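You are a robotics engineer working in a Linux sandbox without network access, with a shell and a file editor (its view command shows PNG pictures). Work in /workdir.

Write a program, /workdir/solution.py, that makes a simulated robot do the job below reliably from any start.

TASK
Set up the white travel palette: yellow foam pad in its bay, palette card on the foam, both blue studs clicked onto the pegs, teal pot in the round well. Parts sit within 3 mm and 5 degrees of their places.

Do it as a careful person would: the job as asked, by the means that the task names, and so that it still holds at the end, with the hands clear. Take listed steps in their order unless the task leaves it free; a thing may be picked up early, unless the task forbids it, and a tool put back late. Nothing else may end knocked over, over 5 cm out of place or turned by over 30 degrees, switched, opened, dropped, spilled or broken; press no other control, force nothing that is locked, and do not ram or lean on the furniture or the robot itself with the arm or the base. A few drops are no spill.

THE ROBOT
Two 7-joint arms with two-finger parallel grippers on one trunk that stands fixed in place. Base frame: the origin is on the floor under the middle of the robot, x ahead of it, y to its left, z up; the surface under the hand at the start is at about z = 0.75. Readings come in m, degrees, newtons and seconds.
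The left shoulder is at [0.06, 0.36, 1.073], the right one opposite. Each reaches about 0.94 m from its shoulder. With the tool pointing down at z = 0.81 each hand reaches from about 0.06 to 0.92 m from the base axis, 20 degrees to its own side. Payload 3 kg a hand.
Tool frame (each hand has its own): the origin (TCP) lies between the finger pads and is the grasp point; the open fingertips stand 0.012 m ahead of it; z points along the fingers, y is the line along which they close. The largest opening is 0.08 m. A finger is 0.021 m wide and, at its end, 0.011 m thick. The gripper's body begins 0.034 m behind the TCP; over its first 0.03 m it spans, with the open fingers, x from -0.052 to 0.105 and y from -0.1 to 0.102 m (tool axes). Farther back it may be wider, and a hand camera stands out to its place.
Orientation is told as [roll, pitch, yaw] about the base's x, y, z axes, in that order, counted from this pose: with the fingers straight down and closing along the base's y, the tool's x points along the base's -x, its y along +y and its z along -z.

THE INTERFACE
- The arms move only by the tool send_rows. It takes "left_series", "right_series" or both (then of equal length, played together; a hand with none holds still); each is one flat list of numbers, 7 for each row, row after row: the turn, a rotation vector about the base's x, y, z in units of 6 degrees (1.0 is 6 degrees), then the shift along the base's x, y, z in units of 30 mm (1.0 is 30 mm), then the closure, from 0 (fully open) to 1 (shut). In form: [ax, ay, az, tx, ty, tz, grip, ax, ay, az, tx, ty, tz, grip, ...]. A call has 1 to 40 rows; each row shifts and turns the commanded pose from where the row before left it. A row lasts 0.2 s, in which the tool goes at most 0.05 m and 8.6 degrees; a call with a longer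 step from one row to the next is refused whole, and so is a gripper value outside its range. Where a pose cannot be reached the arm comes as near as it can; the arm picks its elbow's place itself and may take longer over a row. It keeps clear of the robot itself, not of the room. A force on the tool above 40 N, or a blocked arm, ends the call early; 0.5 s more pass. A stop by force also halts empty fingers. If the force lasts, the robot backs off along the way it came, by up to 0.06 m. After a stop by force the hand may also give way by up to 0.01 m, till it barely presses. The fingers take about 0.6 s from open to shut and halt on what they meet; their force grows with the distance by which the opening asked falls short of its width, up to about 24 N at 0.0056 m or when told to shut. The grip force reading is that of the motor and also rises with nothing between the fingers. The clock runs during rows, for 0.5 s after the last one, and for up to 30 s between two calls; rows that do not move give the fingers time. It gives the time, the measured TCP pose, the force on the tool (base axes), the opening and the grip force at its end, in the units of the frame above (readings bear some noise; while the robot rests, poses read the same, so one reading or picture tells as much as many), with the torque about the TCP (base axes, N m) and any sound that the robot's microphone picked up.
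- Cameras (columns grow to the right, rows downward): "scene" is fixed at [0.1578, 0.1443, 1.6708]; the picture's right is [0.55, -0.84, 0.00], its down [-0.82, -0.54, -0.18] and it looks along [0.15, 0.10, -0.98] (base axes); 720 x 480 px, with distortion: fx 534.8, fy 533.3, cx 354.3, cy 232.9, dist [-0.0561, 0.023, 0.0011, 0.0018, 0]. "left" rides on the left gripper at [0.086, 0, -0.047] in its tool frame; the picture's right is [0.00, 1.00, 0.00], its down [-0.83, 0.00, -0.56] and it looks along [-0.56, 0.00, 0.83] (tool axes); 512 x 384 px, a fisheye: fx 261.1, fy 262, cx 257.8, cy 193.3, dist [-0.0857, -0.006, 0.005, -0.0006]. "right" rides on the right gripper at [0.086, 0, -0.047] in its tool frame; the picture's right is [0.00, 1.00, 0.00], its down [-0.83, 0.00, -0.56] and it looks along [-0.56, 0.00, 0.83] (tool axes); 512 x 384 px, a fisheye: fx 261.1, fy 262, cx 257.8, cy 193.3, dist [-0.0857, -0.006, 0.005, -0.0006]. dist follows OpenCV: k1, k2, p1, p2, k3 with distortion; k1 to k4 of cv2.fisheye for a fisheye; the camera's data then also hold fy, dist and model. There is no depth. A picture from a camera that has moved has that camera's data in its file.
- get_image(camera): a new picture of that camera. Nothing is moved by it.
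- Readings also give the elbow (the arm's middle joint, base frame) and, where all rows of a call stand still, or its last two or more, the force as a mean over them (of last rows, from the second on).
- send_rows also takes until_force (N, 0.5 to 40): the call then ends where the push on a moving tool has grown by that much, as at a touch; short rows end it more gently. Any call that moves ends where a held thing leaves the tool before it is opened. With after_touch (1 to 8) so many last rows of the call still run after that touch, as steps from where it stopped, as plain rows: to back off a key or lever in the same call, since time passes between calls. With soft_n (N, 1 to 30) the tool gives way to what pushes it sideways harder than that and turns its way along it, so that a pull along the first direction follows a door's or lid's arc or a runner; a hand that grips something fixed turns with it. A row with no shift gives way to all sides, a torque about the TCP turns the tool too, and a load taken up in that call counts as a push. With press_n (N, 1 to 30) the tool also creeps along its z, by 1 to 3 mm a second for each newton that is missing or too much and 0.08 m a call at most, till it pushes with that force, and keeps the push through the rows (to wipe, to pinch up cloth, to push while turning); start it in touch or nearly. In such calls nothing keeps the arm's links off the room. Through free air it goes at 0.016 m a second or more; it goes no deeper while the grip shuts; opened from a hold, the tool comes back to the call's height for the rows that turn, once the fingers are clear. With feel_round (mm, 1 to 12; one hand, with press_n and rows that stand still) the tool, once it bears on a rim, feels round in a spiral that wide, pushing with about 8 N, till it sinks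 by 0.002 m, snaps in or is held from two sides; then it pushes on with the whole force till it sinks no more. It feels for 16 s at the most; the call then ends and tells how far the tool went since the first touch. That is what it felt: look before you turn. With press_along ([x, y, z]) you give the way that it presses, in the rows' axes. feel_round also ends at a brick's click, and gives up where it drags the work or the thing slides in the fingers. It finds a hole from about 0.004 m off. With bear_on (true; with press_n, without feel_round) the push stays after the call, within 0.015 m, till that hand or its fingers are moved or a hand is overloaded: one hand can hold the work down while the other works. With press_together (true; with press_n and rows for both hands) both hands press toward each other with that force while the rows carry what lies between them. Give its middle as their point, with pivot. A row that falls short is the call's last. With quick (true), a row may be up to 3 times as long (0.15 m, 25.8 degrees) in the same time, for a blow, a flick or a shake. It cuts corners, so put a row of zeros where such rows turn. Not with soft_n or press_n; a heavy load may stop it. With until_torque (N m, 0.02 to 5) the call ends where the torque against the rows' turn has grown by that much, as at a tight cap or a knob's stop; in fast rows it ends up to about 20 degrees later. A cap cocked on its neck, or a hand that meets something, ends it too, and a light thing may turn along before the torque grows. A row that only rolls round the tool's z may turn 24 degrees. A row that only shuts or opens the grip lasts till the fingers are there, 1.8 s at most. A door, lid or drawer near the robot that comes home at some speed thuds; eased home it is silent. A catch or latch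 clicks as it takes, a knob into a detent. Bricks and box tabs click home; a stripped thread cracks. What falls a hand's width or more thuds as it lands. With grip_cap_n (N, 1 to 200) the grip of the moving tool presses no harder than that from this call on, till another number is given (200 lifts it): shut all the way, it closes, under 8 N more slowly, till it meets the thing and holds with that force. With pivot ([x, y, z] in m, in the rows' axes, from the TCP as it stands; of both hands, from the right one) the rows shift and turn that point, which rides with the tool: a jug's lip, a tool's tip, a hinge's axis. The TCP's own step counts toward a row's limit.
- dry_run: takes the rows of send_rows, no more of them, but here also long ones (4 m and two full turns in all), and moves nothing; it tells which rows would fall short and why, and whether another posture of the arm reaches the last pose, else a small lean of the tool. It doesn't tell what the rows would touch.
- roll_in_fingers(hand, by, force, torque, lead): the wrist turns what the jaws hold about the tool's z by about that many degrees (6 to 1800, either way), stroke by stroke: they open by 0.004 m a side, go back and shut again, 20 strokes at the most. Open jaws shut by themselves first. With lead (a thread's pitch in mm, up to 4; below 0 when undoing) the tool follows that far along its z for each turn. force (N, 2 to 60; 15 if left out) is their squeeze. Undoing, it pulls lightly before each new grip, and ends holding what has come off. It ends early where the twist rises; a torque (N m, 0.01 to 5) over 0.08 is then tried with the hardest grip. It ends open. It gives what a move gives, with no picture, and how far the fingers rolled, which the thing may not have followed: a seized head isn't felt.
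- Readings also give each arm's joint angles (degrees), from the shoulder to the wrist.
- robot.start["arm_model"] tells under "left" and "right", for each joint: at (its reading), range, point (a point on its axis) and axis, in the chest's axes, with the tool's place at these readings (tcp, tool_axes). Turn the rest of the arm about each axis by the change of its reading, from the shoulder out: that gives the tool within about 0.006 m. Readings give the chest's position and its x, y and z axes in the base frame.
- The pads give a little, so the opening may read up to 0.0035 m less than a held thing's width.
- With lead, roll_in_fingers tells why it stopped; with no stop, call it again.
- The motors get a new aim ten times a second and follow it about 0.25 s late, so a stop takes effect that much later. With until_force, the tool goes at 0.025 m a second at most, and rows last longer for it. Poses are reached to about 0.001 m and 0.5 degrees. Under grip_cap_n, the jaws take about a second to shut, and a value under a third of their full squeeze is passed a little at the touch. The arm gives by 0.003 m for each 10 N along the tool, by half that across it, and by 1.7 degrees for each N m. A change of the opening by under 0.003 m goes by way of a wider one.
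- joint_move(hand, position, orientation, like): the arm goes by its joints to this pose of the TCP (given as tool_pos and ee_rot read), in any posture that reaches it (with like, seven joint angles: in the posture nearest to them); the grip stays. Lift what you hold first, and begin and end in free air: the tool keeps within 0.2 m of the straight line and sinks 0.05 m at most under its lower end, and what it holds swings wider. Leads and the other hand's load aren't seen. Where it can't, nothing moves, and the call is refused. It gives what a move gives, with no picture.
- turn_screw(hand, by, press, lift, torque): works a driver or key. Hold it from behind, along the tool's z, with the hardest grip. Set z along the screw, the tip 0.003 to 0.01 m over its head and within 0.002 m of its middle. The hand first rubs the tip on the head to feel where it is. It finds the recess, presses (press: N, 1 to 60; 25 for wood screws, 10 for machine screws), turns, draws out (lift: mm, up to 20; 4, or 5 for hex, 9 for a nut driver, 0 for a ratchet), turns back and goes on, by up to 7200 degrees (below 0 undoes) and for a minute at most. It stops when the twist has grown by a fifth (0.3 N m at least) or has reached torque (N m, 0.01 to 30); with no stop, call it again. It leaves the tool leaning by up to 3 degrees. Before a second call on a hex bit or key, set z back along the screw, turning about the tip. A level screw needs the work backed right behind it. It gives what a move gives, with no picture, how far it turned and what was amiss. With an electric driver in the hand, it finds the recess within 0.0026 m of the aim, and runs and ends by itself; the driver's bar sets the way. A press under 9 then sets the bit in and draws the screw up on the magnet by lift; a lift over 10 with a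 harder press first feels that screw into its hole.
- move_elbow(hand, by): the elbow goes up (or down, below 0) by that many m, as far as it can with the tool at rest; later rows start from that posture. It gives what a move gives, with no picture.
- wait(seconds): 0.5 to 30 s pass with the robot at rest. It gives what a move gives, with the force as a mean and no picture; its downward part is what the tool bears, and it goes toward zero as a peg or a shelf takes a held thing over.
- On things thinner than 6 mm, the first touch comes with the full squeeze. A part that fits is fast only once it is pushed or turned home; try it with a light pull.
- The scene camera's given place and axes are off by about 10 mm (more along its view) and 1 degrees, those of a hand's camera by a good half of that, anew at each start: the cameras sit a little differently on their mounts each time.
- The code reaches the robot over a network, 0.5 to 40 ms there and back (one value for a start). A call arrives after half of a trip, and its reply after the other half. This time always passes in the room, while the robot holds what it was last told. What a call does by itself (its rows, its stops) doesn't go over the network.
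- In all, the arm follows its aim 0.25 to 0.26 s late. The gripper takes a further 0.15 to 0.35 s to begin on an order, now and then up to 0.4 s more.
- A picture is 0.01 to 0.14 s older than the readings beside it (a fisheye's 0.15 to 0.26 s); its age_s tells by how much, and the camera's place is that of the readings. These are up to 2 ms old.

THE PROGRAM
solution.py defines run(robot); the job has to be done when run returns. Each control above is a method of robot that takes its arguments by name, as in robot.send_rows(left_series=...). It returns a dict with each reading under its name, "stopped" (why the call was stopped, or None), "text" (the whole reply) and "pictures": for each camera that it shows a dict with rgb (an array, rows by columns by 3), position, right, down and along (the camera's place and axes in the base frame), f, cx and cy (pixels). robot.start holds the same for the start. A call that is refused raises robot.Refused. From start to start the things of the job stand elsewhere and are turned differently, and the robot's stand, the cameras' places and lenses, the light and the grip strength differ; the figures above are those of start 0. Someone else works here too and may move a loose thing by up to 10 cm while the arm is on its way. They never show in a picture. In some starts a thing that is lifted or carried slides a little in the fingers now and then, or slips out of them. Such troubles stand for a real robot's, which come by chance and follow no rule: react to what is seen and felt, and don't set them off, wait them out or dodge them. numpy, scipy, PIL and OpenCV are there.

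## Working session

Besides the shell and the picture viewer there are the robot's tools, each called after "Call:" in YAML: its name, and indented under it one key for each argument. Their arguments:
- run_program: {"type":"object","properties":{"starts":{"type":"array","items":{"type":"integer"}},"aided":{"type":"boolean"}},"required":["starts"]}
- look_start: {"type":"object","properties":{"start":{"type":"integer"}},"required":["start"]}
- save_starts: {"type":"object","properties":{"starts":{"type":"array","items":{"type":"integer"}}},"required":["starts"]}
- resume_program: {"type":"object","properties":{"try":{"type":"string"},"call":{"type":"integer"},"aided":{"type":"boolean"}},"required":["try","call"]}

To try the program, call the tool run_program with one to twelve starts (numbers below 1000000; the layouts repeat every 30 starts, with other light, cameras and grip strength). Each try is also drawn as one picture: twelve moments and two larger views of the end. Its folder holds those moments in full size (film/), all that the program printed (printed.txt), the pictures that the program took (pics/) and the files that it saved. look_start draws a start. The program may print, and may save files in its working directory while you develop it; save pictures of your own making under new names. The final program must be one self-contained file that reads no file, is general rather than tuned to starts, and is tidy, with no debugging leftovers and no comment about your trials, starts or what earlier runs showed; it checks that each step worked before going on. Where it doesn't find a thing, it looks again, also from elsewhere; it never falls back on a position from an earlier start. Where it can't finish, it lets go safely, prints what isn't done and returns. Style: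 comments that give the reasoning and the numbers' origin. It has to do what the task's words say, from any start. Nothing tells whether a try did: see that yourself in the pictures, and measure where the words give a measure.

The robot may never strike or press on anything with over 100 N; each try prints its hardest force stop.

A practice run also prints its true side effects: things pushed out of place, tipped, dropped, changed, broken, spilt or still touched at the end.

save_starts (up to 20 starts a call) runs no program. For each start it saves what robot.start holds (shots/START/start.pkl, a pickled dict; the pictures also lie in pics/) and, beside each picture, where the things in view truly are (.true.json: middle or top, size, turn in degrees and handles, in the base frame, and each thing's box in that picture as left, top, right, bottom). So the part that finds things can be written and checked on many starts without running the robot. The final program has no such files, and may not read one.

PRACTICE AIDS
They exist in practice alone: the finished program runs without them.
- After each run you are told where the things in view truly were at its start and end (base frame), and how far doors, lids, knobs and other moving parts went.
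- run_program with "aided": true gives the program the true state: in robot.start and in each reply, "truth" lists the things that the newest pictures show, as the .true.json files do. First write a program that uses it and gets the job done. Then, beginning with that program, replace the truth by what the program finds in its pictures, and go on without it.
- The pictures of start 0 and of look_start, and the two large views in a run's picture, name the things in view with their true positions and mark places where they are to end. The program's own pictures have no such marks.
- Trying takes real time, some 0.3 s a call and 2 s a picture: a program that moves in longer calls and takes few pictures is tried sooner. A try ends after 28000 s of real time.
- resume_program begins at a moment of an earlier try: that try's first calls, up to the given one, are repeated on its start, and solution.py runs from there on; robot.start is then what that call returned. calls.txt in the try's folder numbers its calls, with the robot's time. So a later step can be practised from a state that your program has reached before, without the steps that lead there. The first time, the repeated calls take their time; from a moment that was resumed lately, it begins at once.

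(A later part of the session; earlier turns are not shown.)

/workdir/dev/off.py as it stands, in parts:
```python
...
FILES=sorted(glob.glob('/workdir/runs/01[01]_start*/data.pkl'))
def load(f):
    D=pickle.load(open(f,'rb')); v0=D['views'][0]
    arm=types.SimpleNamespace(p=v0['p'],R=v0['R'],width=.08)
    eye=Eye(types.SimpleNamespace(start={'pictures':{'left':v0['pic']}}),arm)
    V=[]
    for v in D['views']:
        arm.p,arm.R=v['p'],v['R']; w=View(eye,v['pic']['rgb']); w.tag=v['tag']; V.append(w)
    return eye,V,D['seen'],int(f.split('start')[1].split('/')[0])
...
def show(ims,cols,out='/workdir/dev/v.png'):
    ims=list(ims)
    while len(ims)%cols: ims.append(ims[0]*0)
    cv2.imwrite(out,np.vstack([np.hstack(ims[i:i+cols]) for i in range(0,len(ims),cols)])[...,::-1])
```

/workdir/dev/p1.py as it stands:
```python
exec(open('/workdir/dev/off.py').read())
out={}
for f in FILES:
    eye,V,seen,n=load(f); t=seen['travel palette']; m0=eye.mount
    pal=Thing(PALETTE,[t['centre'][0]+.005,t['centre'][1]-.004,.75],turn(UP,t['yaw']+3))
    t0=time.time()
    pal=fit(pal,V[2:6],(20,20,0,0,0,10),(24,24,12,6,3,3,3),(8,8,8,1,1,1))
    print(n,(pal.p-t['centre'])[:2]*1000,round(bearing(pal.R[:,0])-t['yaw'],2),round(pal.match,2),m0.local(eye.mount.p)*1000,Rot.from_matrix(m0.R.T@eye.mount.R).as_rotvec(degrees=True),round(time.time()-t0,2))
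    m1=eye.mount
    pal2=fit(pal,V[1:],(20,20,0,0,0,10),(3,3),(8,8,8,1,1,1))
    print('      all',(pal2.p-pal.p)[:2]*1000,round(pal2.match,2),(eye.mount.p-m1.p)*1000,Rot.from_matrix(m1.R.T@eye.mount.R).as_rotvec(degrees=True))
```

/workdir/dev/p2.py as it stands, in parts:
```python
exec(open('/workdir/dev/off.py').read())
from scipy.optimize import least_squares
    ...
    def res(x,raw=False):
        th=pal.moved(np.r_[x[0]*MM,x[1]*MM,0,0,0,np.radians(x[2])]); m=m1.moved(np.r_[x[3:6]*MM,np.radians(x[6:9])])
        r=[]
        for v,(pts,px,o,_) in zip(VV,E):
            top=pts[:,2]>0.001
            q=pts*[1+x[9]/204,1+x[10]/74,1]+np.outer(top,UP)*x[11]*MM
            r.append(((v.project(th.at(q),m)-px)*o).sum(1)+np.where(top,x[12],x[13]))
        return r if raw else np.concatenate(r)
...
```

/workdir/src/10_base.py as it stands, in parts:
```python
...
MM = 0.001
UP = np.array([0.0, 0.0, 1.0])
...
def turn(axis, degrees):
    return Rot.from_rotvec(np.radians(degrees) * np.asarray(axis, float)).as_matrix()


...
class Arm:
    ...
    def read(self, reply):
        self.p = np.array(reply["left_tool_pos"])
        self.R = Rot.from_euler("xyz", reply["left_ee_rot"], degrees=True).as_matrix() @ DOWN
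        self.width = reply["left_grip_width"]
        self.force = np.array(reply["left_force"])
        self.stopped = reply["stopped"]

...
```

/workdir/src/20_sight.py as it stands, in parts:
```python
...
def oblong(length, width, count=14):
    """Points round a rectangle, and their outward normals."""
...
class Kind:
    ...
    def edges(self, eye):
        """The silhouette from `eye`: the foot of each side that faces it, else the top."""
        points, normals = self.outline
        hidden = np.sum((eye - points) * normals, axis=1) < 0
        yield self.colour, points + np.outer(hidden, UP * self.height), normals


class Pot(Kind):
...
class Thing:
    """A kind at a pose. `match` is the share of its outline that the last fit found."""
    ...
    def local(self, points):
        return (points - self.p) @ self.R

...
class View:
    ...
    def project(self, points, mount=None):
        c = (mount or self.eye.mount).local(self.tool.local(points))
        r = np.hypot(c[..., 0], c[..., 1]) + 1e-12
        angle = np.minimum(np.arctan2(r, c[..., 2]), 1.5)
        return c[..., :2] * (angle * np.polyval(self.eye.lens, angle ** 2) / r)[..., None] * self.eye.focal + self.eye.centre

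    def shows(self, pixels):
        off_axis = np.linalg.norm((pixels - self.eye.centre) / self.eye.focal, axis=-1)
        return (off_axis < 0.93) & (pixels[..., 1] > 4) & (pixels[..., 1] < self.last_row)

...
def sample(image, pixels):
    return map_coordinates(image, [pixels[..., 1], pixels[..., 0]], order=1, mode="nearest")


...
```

View /workdir/dev/v.png

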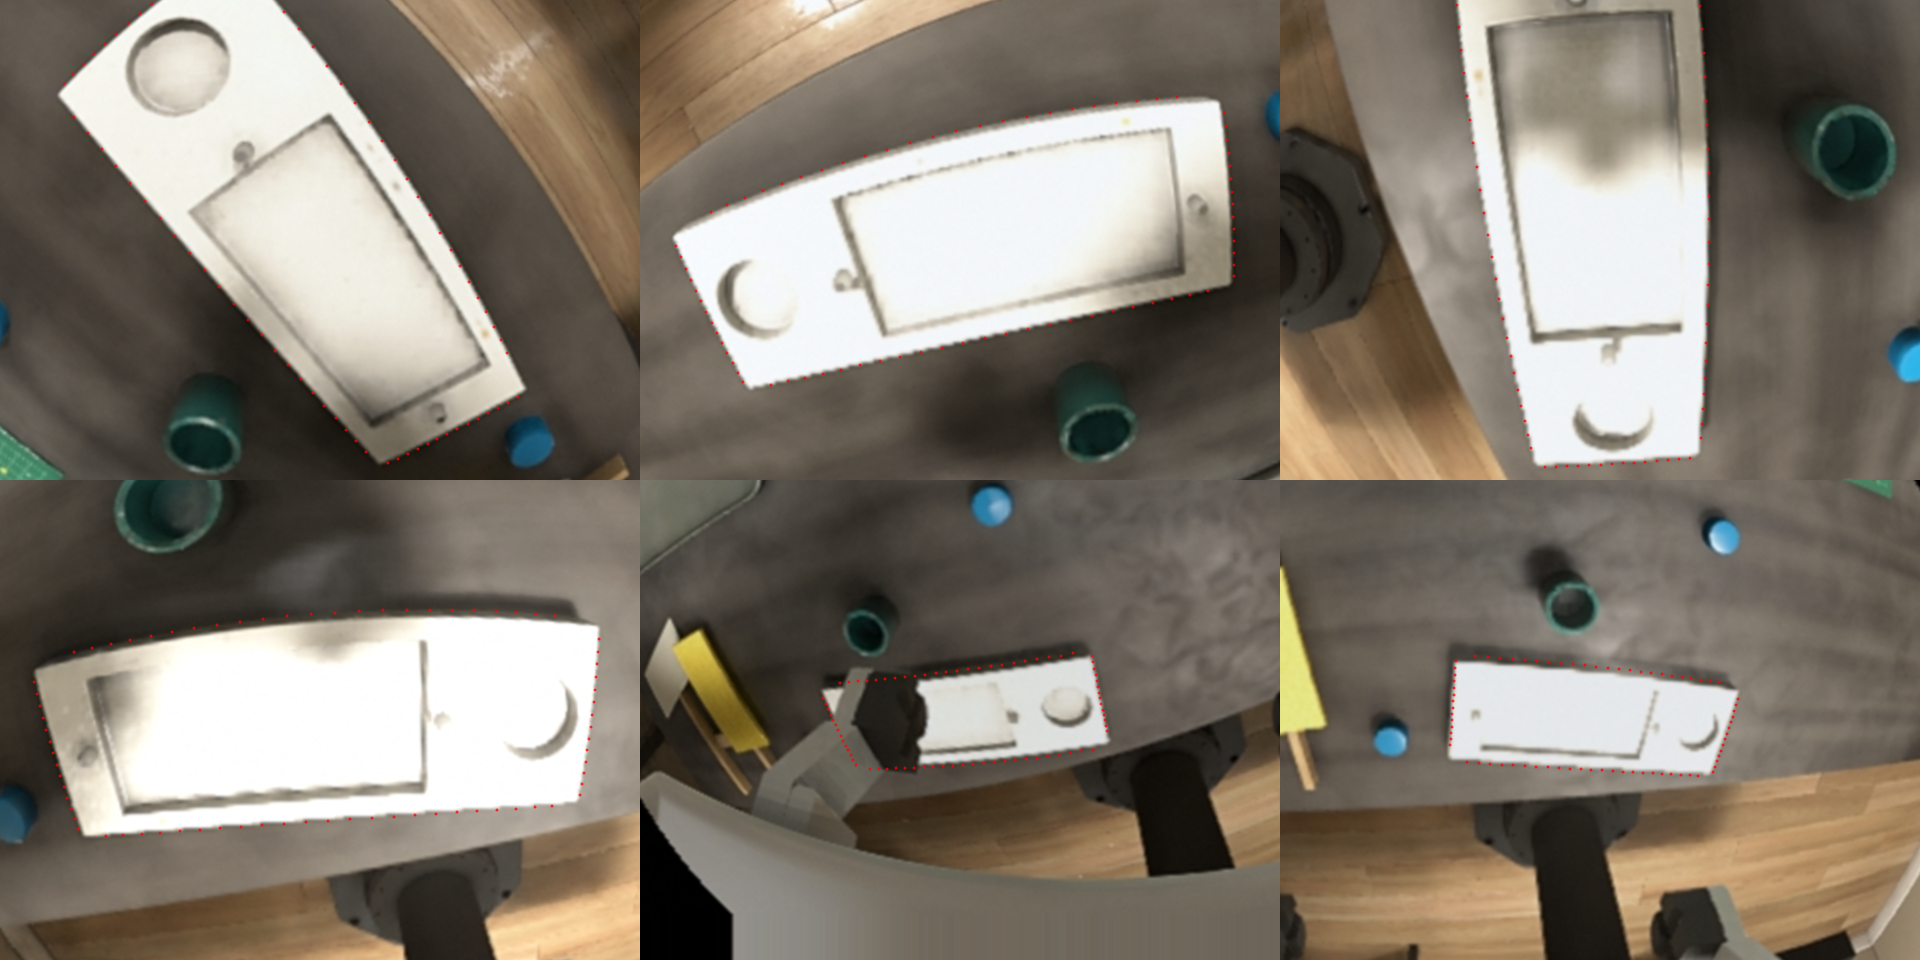

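```bash
cd /workdir && python3 - <<'E'
s=open('src/20_sight.py').read()
s=s.replace('''        """The silhouette from `eye`: the foot of each side that faces it, else the top."""
        points, normals = self.outline
        hidden = np.sum((eye - points) * normals, axis=1) < 0
        yield self.colour, points + np.outer(hidden, UP * self.height), normals
''','''        """The silhouette from `eye`: the foot of each side that faces it, else the top.
        White sides look as dark as the bench, so white things end at their top all round."""
        points, normals = self.outline
        top = (np.sum((eye - points) * normals, axis=1) < 0) | (self.colour == "white")
        yield self.colour, points + np.outer(top, UP * self.height), normals
''')
open('src/20_sight.py','w').write(s)
s=open('dev/p2.py').read()
s=s.replace("+np.outer(top,UP)*x[11]*MM","").replace("np.where(top,x[12],x[13])","np.where(((th.local(v.place)-pts)*np.c_[np.where(abs(pts[:,0])>.1,np.sign(pts[:,0]),0),np.where(abs(pts[:,1])>.036,np.sign(pts[:,1]),0),0*pts[:,0]]).sum(1)<0,x[12],x[13])")
open('dev/p2.py','w').write(s)
E
python3 dev/p1.py; python3 dev/p2.py
```

```text
0 [-0.04 -0.63] 1.88 1.0 [ 1.04  2.66 -7.36] [-0.09  1.31 -2.01] 0.34
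      all [0.13 0.23] 0.99 [-0.34  1.8   0.39] [ 0.   -1.13  1.56]
1 [-0.42  0.08] 0.17 1.0 [-1.13 -2.5  -1.35] [0.76 0.08 0.41] 0.32
      all [-0.01  0.01] 0.99 [ 0.56 -0.66  0.16] [-0.19  0.2  -0.03]
29 [0.51 0.01] 0.04 1.0 [-1.13  0.93  5.96] [-0.05 -0.51 -0.24] 0.34
      all [-0.07 -0.17] 0.98 [ 0.34 -0.37 -0.11] [-0.08  0.08  0.08]
32 [ 0.15 -0.53] 0.44 1.0 [0.5  0.54 5.76] [-0.43  0.43  0.03] 0.27
      all [0.06 0.13] 1.0 [0.14 0.16 0.34] [-0.11 -0.16  0.38]
33 [-0.37 -0.01] -1.16 1.0 [-1.56  1.69  4.52] [-0.12 -0.81  0.35] 0.23
      all [ 0.03 -0.09] 1.0 [ 0.56 -0.62  0.64] [-0.26  0.45 -0.93]
36 [-0.26 -0.38] 0.01 1.0 [ 0.82  0.19 -9.51] [ 0.28 -0.31  0.35] 0.23
      all [0.02 0.19] 0.98 [1.03 0.11 1.06] [-0.45  0.02 -0.33]
37 [-0.22  0.09] -0.27 1.0 [-0.15  3.95 -8.51] [ 0.07 -0.17  0.14] 0.25
      all [0.02 0.13] 1.0 [ 0.62 -0.06  0.73] [-0.27  0.01  0.07]
39 [ 0.07 -0.56] 0.16 0.96 [-1.7   0.11 -7.07] [0.33 0.54 0.01] 0.21
      all [-0.06 -0.03] 0.99 [0.32 0.43 0.54] [-0.18 -0.14  0.2 ]
42 [-0.2   0.31] -0.8 1.0 [ 0.46 -1.84 -0.25] [-0.31 -0.13  0.21] 0.2
      all [-0.03 -0.12] 1.0 [ 0.08 -0.9   0.11] [-0.02  0.4  -0.53]
43 [-0.11 -0.38] 0.24 1.0 [ -0.7   -5.76 -19.77] [-0.37  0.22 -0.06] 0.22
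      all [0.07 0.09] 1.0 [0.02 0.2  0.21] [-0.06 -0.1   0.17]
45 [0.12 0.39] -0.75 0.99 [ 0.79 -1.16 -1.78] [ 0.42 -0.3  -0.06] 0.21
      all [ 0.06 -0.19] 0.99 [ 0.8  -0.33  0.71] [-0.33  0.24 -0.46]
52 [ 0.08 -0.12] 0.55 1.0 [-0.53  6.81 -1.77] [0.23 0.58 0.36] 0.24
      all [ 0.11 -0.07] 1.0 [0.91 0.66 0.8 ] [-0.36 -0.26  0.28]
54 [-0.34  0.41] -0.79 0.99 [ 1.29  2.39 11.83] [-0.07 -0.27  0.14] 0.33
      all [0.02 0.  ] 0.99 [ 0.65 -0.72  0.66] [-0.29  0.38 -0.51]
56 [-0.53  0.22] 0.67 0.99 [-0.75 -0.61 -4.66] [ 0.7  -0.04 -0.07] 0.21
      all [0.04 0.1 ] 1.0 [0.67 0.27 0.3 ] [-0.24 -0.16  0.31]
57 [ 0.05 -0.29] -0.72 1.0 [-4.52 -0.72 -4.14] [ 0.14 -0.03  0.19] 0.31
      all [0.01 0.17] 1.0 [ 0.51 -0.46  0.39] [-0.22  0.3  -0.61]
0 [ 0.01 -0.21  0.4   0.01 -0.   -0.01] L,W,h,bloomtop,bloombot [-0.6  -0.39 18.   -0.07  0.47] 0.15
1 [ 0.04  0.04 -0.01  0.02 -0.   -0.  ] L,W,h,bloomtop,bloombot [ 0.29 -0.04 -9.07  0.1   0.21] 0.15
29 [-0.04 -0.09  0.15  0.01  0.02  0.  ] L,W,h,bloomtop,bloombot [-0.57 -0.28 -5.72  0.17  0.43] 0.16
32 [-0.1  -0.11  0.22  0.01  0.02  0.  ] L,W,h,bloomtop,bloombot [-0.65 -0.46  2.    0.22  0.54] 0.16
33 [ 0.02 -0.14  0.29  0.03 -0.01 -0.01] L,W,h,bloomtop,bloombot [ -0.5   -0.4  -26.24  -0.01   0.47] 0.15
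36 [ 0.01 -0.06  0.13  0.01 -0.01  0.  ] L,W,h,bloomtop,bloombot [-0.45 -0.43 17.57  0.2   0.39] 0.2
37 [ 0.03 -0.11  0.38  0.02 -0.   -0.01] L,W,h,bloomtop,bloombot [-0.36 -0.42 18.01  0.05  0.44] 0.15
[(74, 0.12), (72, 0.11), (74, 0.14), (60, 0.14), (74, 0.19), (14, 0.54), (74, 0.16), (74, 0.09), (60, 0.14), (20, 0.03), (51, 0.17), (50, 0.09), (28, 0.41), (5, 0.64), (64, 0.24), (70, 0.3), (39, 0.09)]
39 [-0.08  0.01 -0.11 -0.01  0.02  0.  ] L,W,h,bloomtop,bloombot [ -0.03  -0.27 -46.83   0.44   0.32] 0.2
42 [-0.11 -0.09  0.38  0.01  0.02 -0.01] L,W,h,bloomtop,bloombot [ -0.93  -0.65 -18.03   0.23   0.5 ] 0.18
43 [-0.03 -0.06  0.07  0.    0.01 -0.  ] L,W,h,bloomtop,bloombot [ -0.25  -0.22 -13.35   0.23   0.34] 0.16
45 [ 0.01 -0.11  0.17 -0.01 -0.   -0.02] L,W,h,bloomtop,bloombot [ -0.82  -0.54 174.     0.26   0.43] 0.21
52 [ 0.02 -0.17  0.36  0.02 -0.03  0.02] L,W,h,bloomtop,bloombot [-0.47 -0.17  5.    0.11  0.64] 0.16
54 [-0.09 -0.12  0.26 -0.    0.02 -0.01] L,W,h,bloomtop,bloombot [ -0.7   -0.38 -10.     0.13   0.38] 0.17
56 [ 0.04 -0.11  0.26  0.02  0.   -0.02] L,W,h,bloomtop,bloombot [-0.16 -0.2   3.22  0.16  0.55] 0.18
57 [ 0.03 -0.16  0.18 -0.01 -0.01 -0.01] L,W,h,bloomtop,bloombot [-0.54 -0.47 -1.83  0.13  0.41] 0.16
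```

```bash
cd /workdir && cat >> dev/off.py <<'E'
def calibrated(f):
    eye,V,seen,n=load(f); t=seen['travel palette']
    pal=Thing(PALETTE,[t['centre'][0]+.003,t['centre'][1]-.002,.75],turn(UP,t['yaw']+1))
    pal=fit(pal,V[2:6],(20,20,0,0,0,10),(24,24,12,6,3),(8,8,8,1,1,1))
    pal=fit(pal,V[1:],(20,20,0,0,0,10),(6,3,3),(8,8,8,1,1,1))
    ring=pal.at(oblong(.26,.13,40)[0]); c=[]
    for v in V[2:6]:
        px=v.project(ring); px=px[v.shows(px)]
        L=np.log(np.array([sample(v.rgb[...,k],px) for k in range(3)])+8); c.append(np.c_[L[1]-L[0],L[1]-L[2]])
    eye.cast=np.median(np.vstack(c),0)
    for v in V: v.layers={}
    return eye,V,seen,n,pal
E
cat > dev/p3.py <<'E'
exec(open('/workdir/dev/off.py').read())
ims=[]
for f in FILES:
    eye,V,seen,n,pal=calibrated(f); print(n,eye.cast)
    x,y=np.meshgrid(np.arange(.5,-.2,-.002),np.arange(.55,-.4,-.002),indexing='ij')
    P=np.stack([x+pal.p[0],y+pal.p[1],0*x+.756],-1)
    vals=[]
    for v in V[0:9]:
        px=v.project(P); vals.append(np.where(v.shows(px)[...,None],np.stack([sample(v.rgb[...,k],px) for k in range(3)],-1),np.nan))
    im=np.nan_to_num(np.ma.median(np.ma.masked_invalid(vals),axis=0).filled(0)).astype(np.uint8)
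    cv2.putText(im,str(n),(3,14),0,.5,(255,0,0)); ims.append(im)
show(ims,4)
E
python3 dev/p3.py
```

```text
0 [-0.07  0.11]
1 [-0.07  0.06]
29 [-0.01  0.03]
32 [-0.11  0.17]
33 [-0.14  0.14]
36 [-0.11  0.09]
37 [-0.08  0.11]
39 [-0.1   0.11]
42 [-0.08  0.16]
43 [-0.12  0.17]
45 [-0.09  0.12]
52 [-0.14  0.19]
54 [-0.11  0.13]
56 [-0.18  0.21]
57 [-0.11  0.15]
```

View /workdir/dev/v.png

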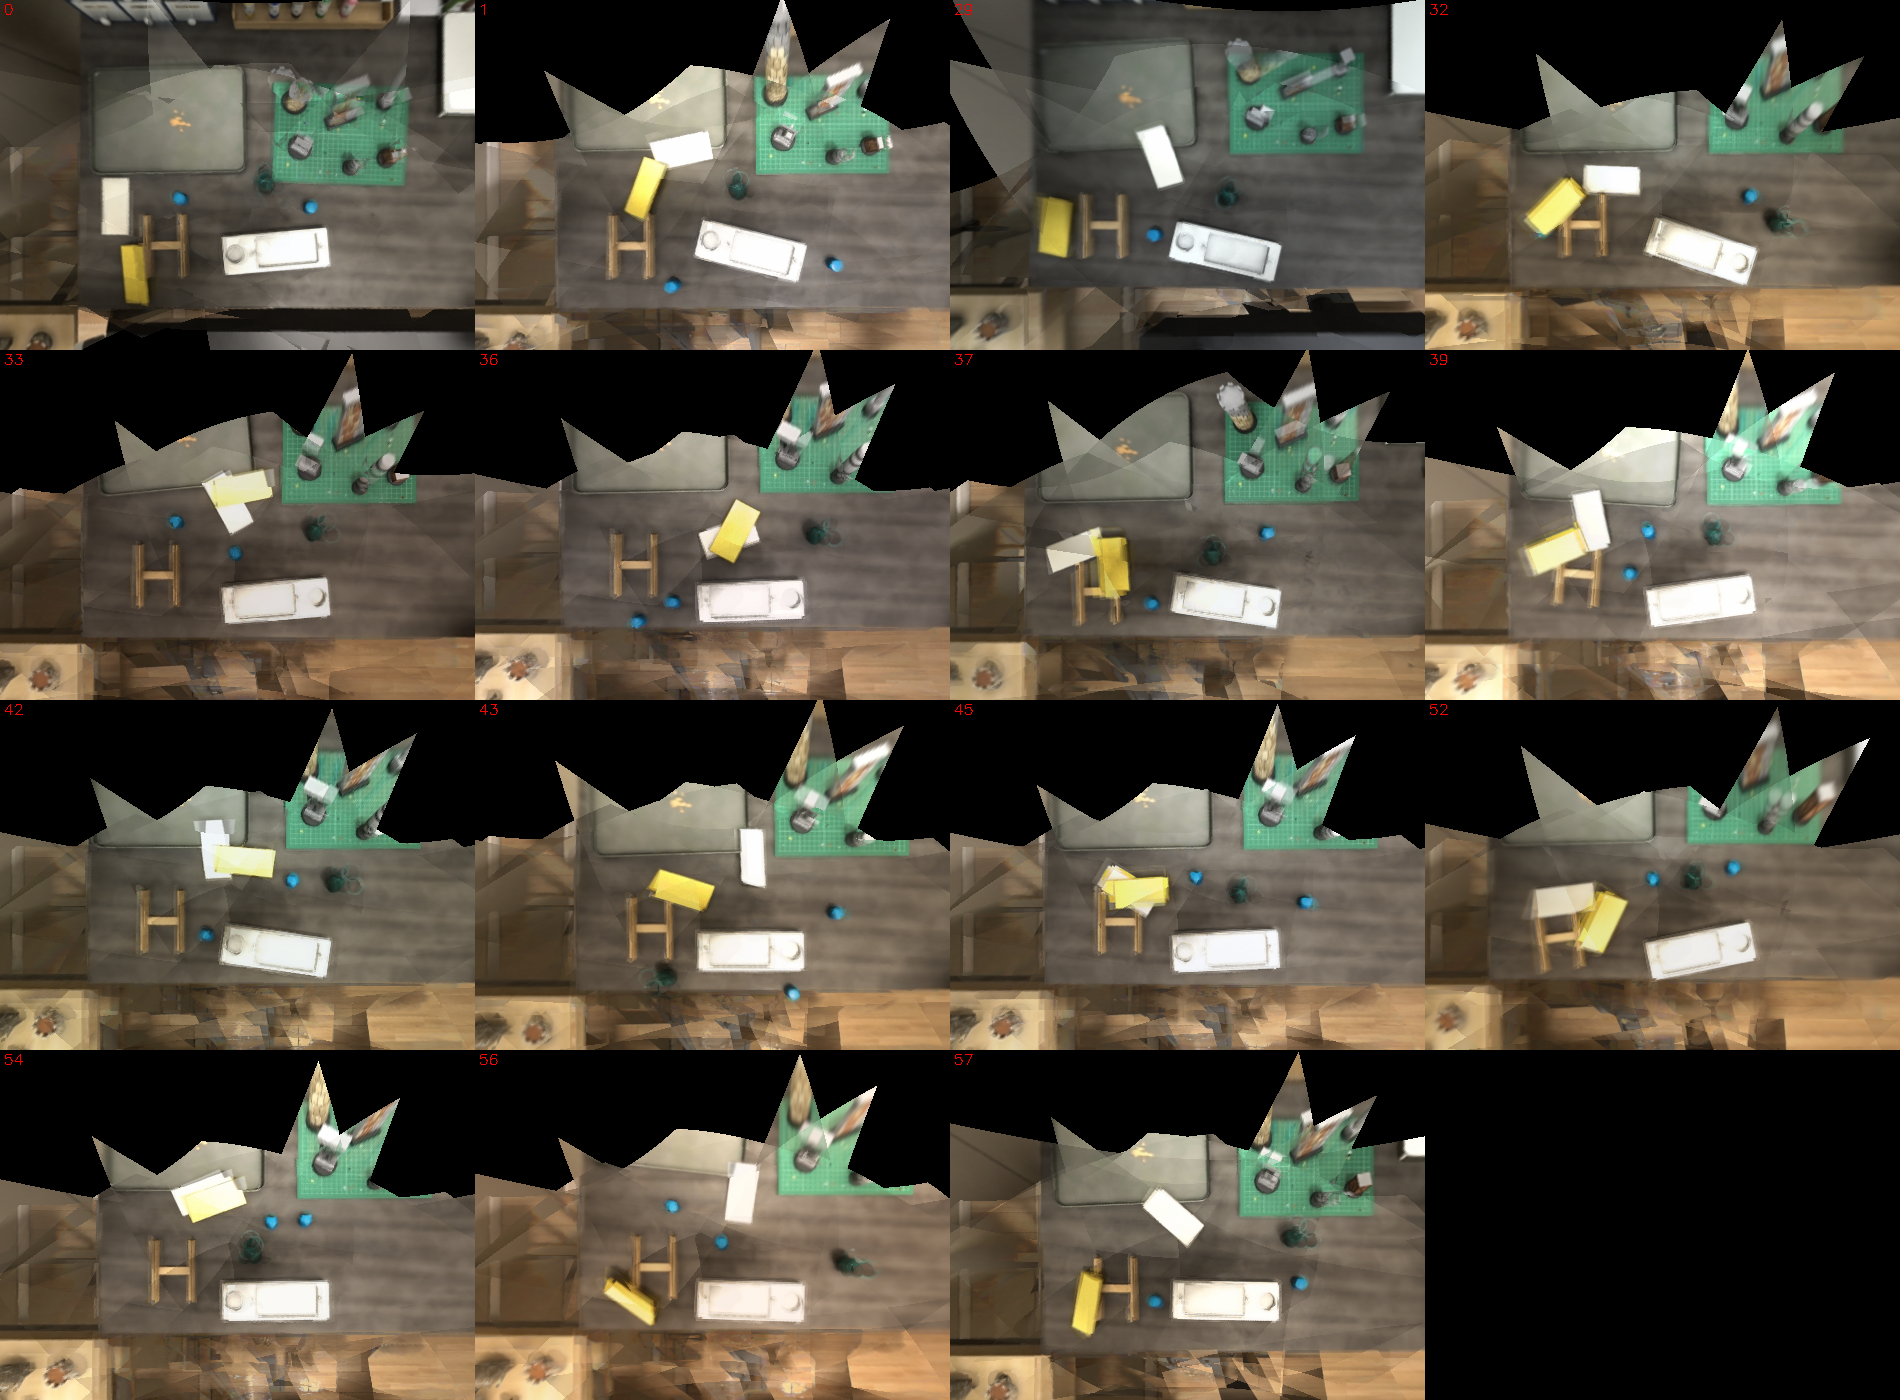

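```bash
cd /workdir && cat >> dev/off.py <<'E'
def ortho(v,c,yaw,z,w,h,res):
    u,t=np.meshgrid(np.arange(-w/2,w/2,res),-np.arange(-h/2,h/2,res))
    X=np.stack([u,t,0*u],-1)@turn(UP,yaw).T+[c[0],c[1],z]
    px=v.project(X).astype(np.float32)
    return cv2.remap(v.rgb,px[...,0],px[...,1],cv2.INTER_CUBIC).clip(0,255).astype(np.uint8)
E
cat > dev/p4.py <<'E'
exec(open('/workdir/dev/off.py').read())
ims=[]
for f,idx in ((FILES[4],(15,8)),(FILES[2],(9,8))):
    eye,V,seen,n,pal=calibrated(f); t=seen['pad rest']
    for i in idx:
        im=ortho(V[i],t['centre'],t['yaw'],.764,.12,.15,.00025)
        for k in range(0,480,40): cv2.line(im,(k,0),(k,600),(255,0,0) if k==240 else (0,0,255),1) if k in(240,80,400) else cv2.line(im,(k,290),(k,310),(0,255,0))
        for k in (300,300-248,300+248): cv2.line(im,(0,k),(480,k),(255,0,0))
        ims.append(im)
for f,idx in ((FILES[4],(9,10)),(FILES[2],(12,13))):
    eye,V,seen,n,pal=calibrated(f); t=seen['palette lid']; c=np.array(t['centre'])+turn(UP,t['yaw'])@[.154,-.106,0]
    for i in idx:
        im=ortho(V[i],c,t['yaw'],.762,.12,.15,.00025); cv2.line(im,(240,0),(240,600),(255,0,0)); cv2.line(im,(0,300),(480,300),(255,0,0)); ims.append(im)
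show(ims,4)
E
python3 dev/p4.py
```

```text
(no output)
```

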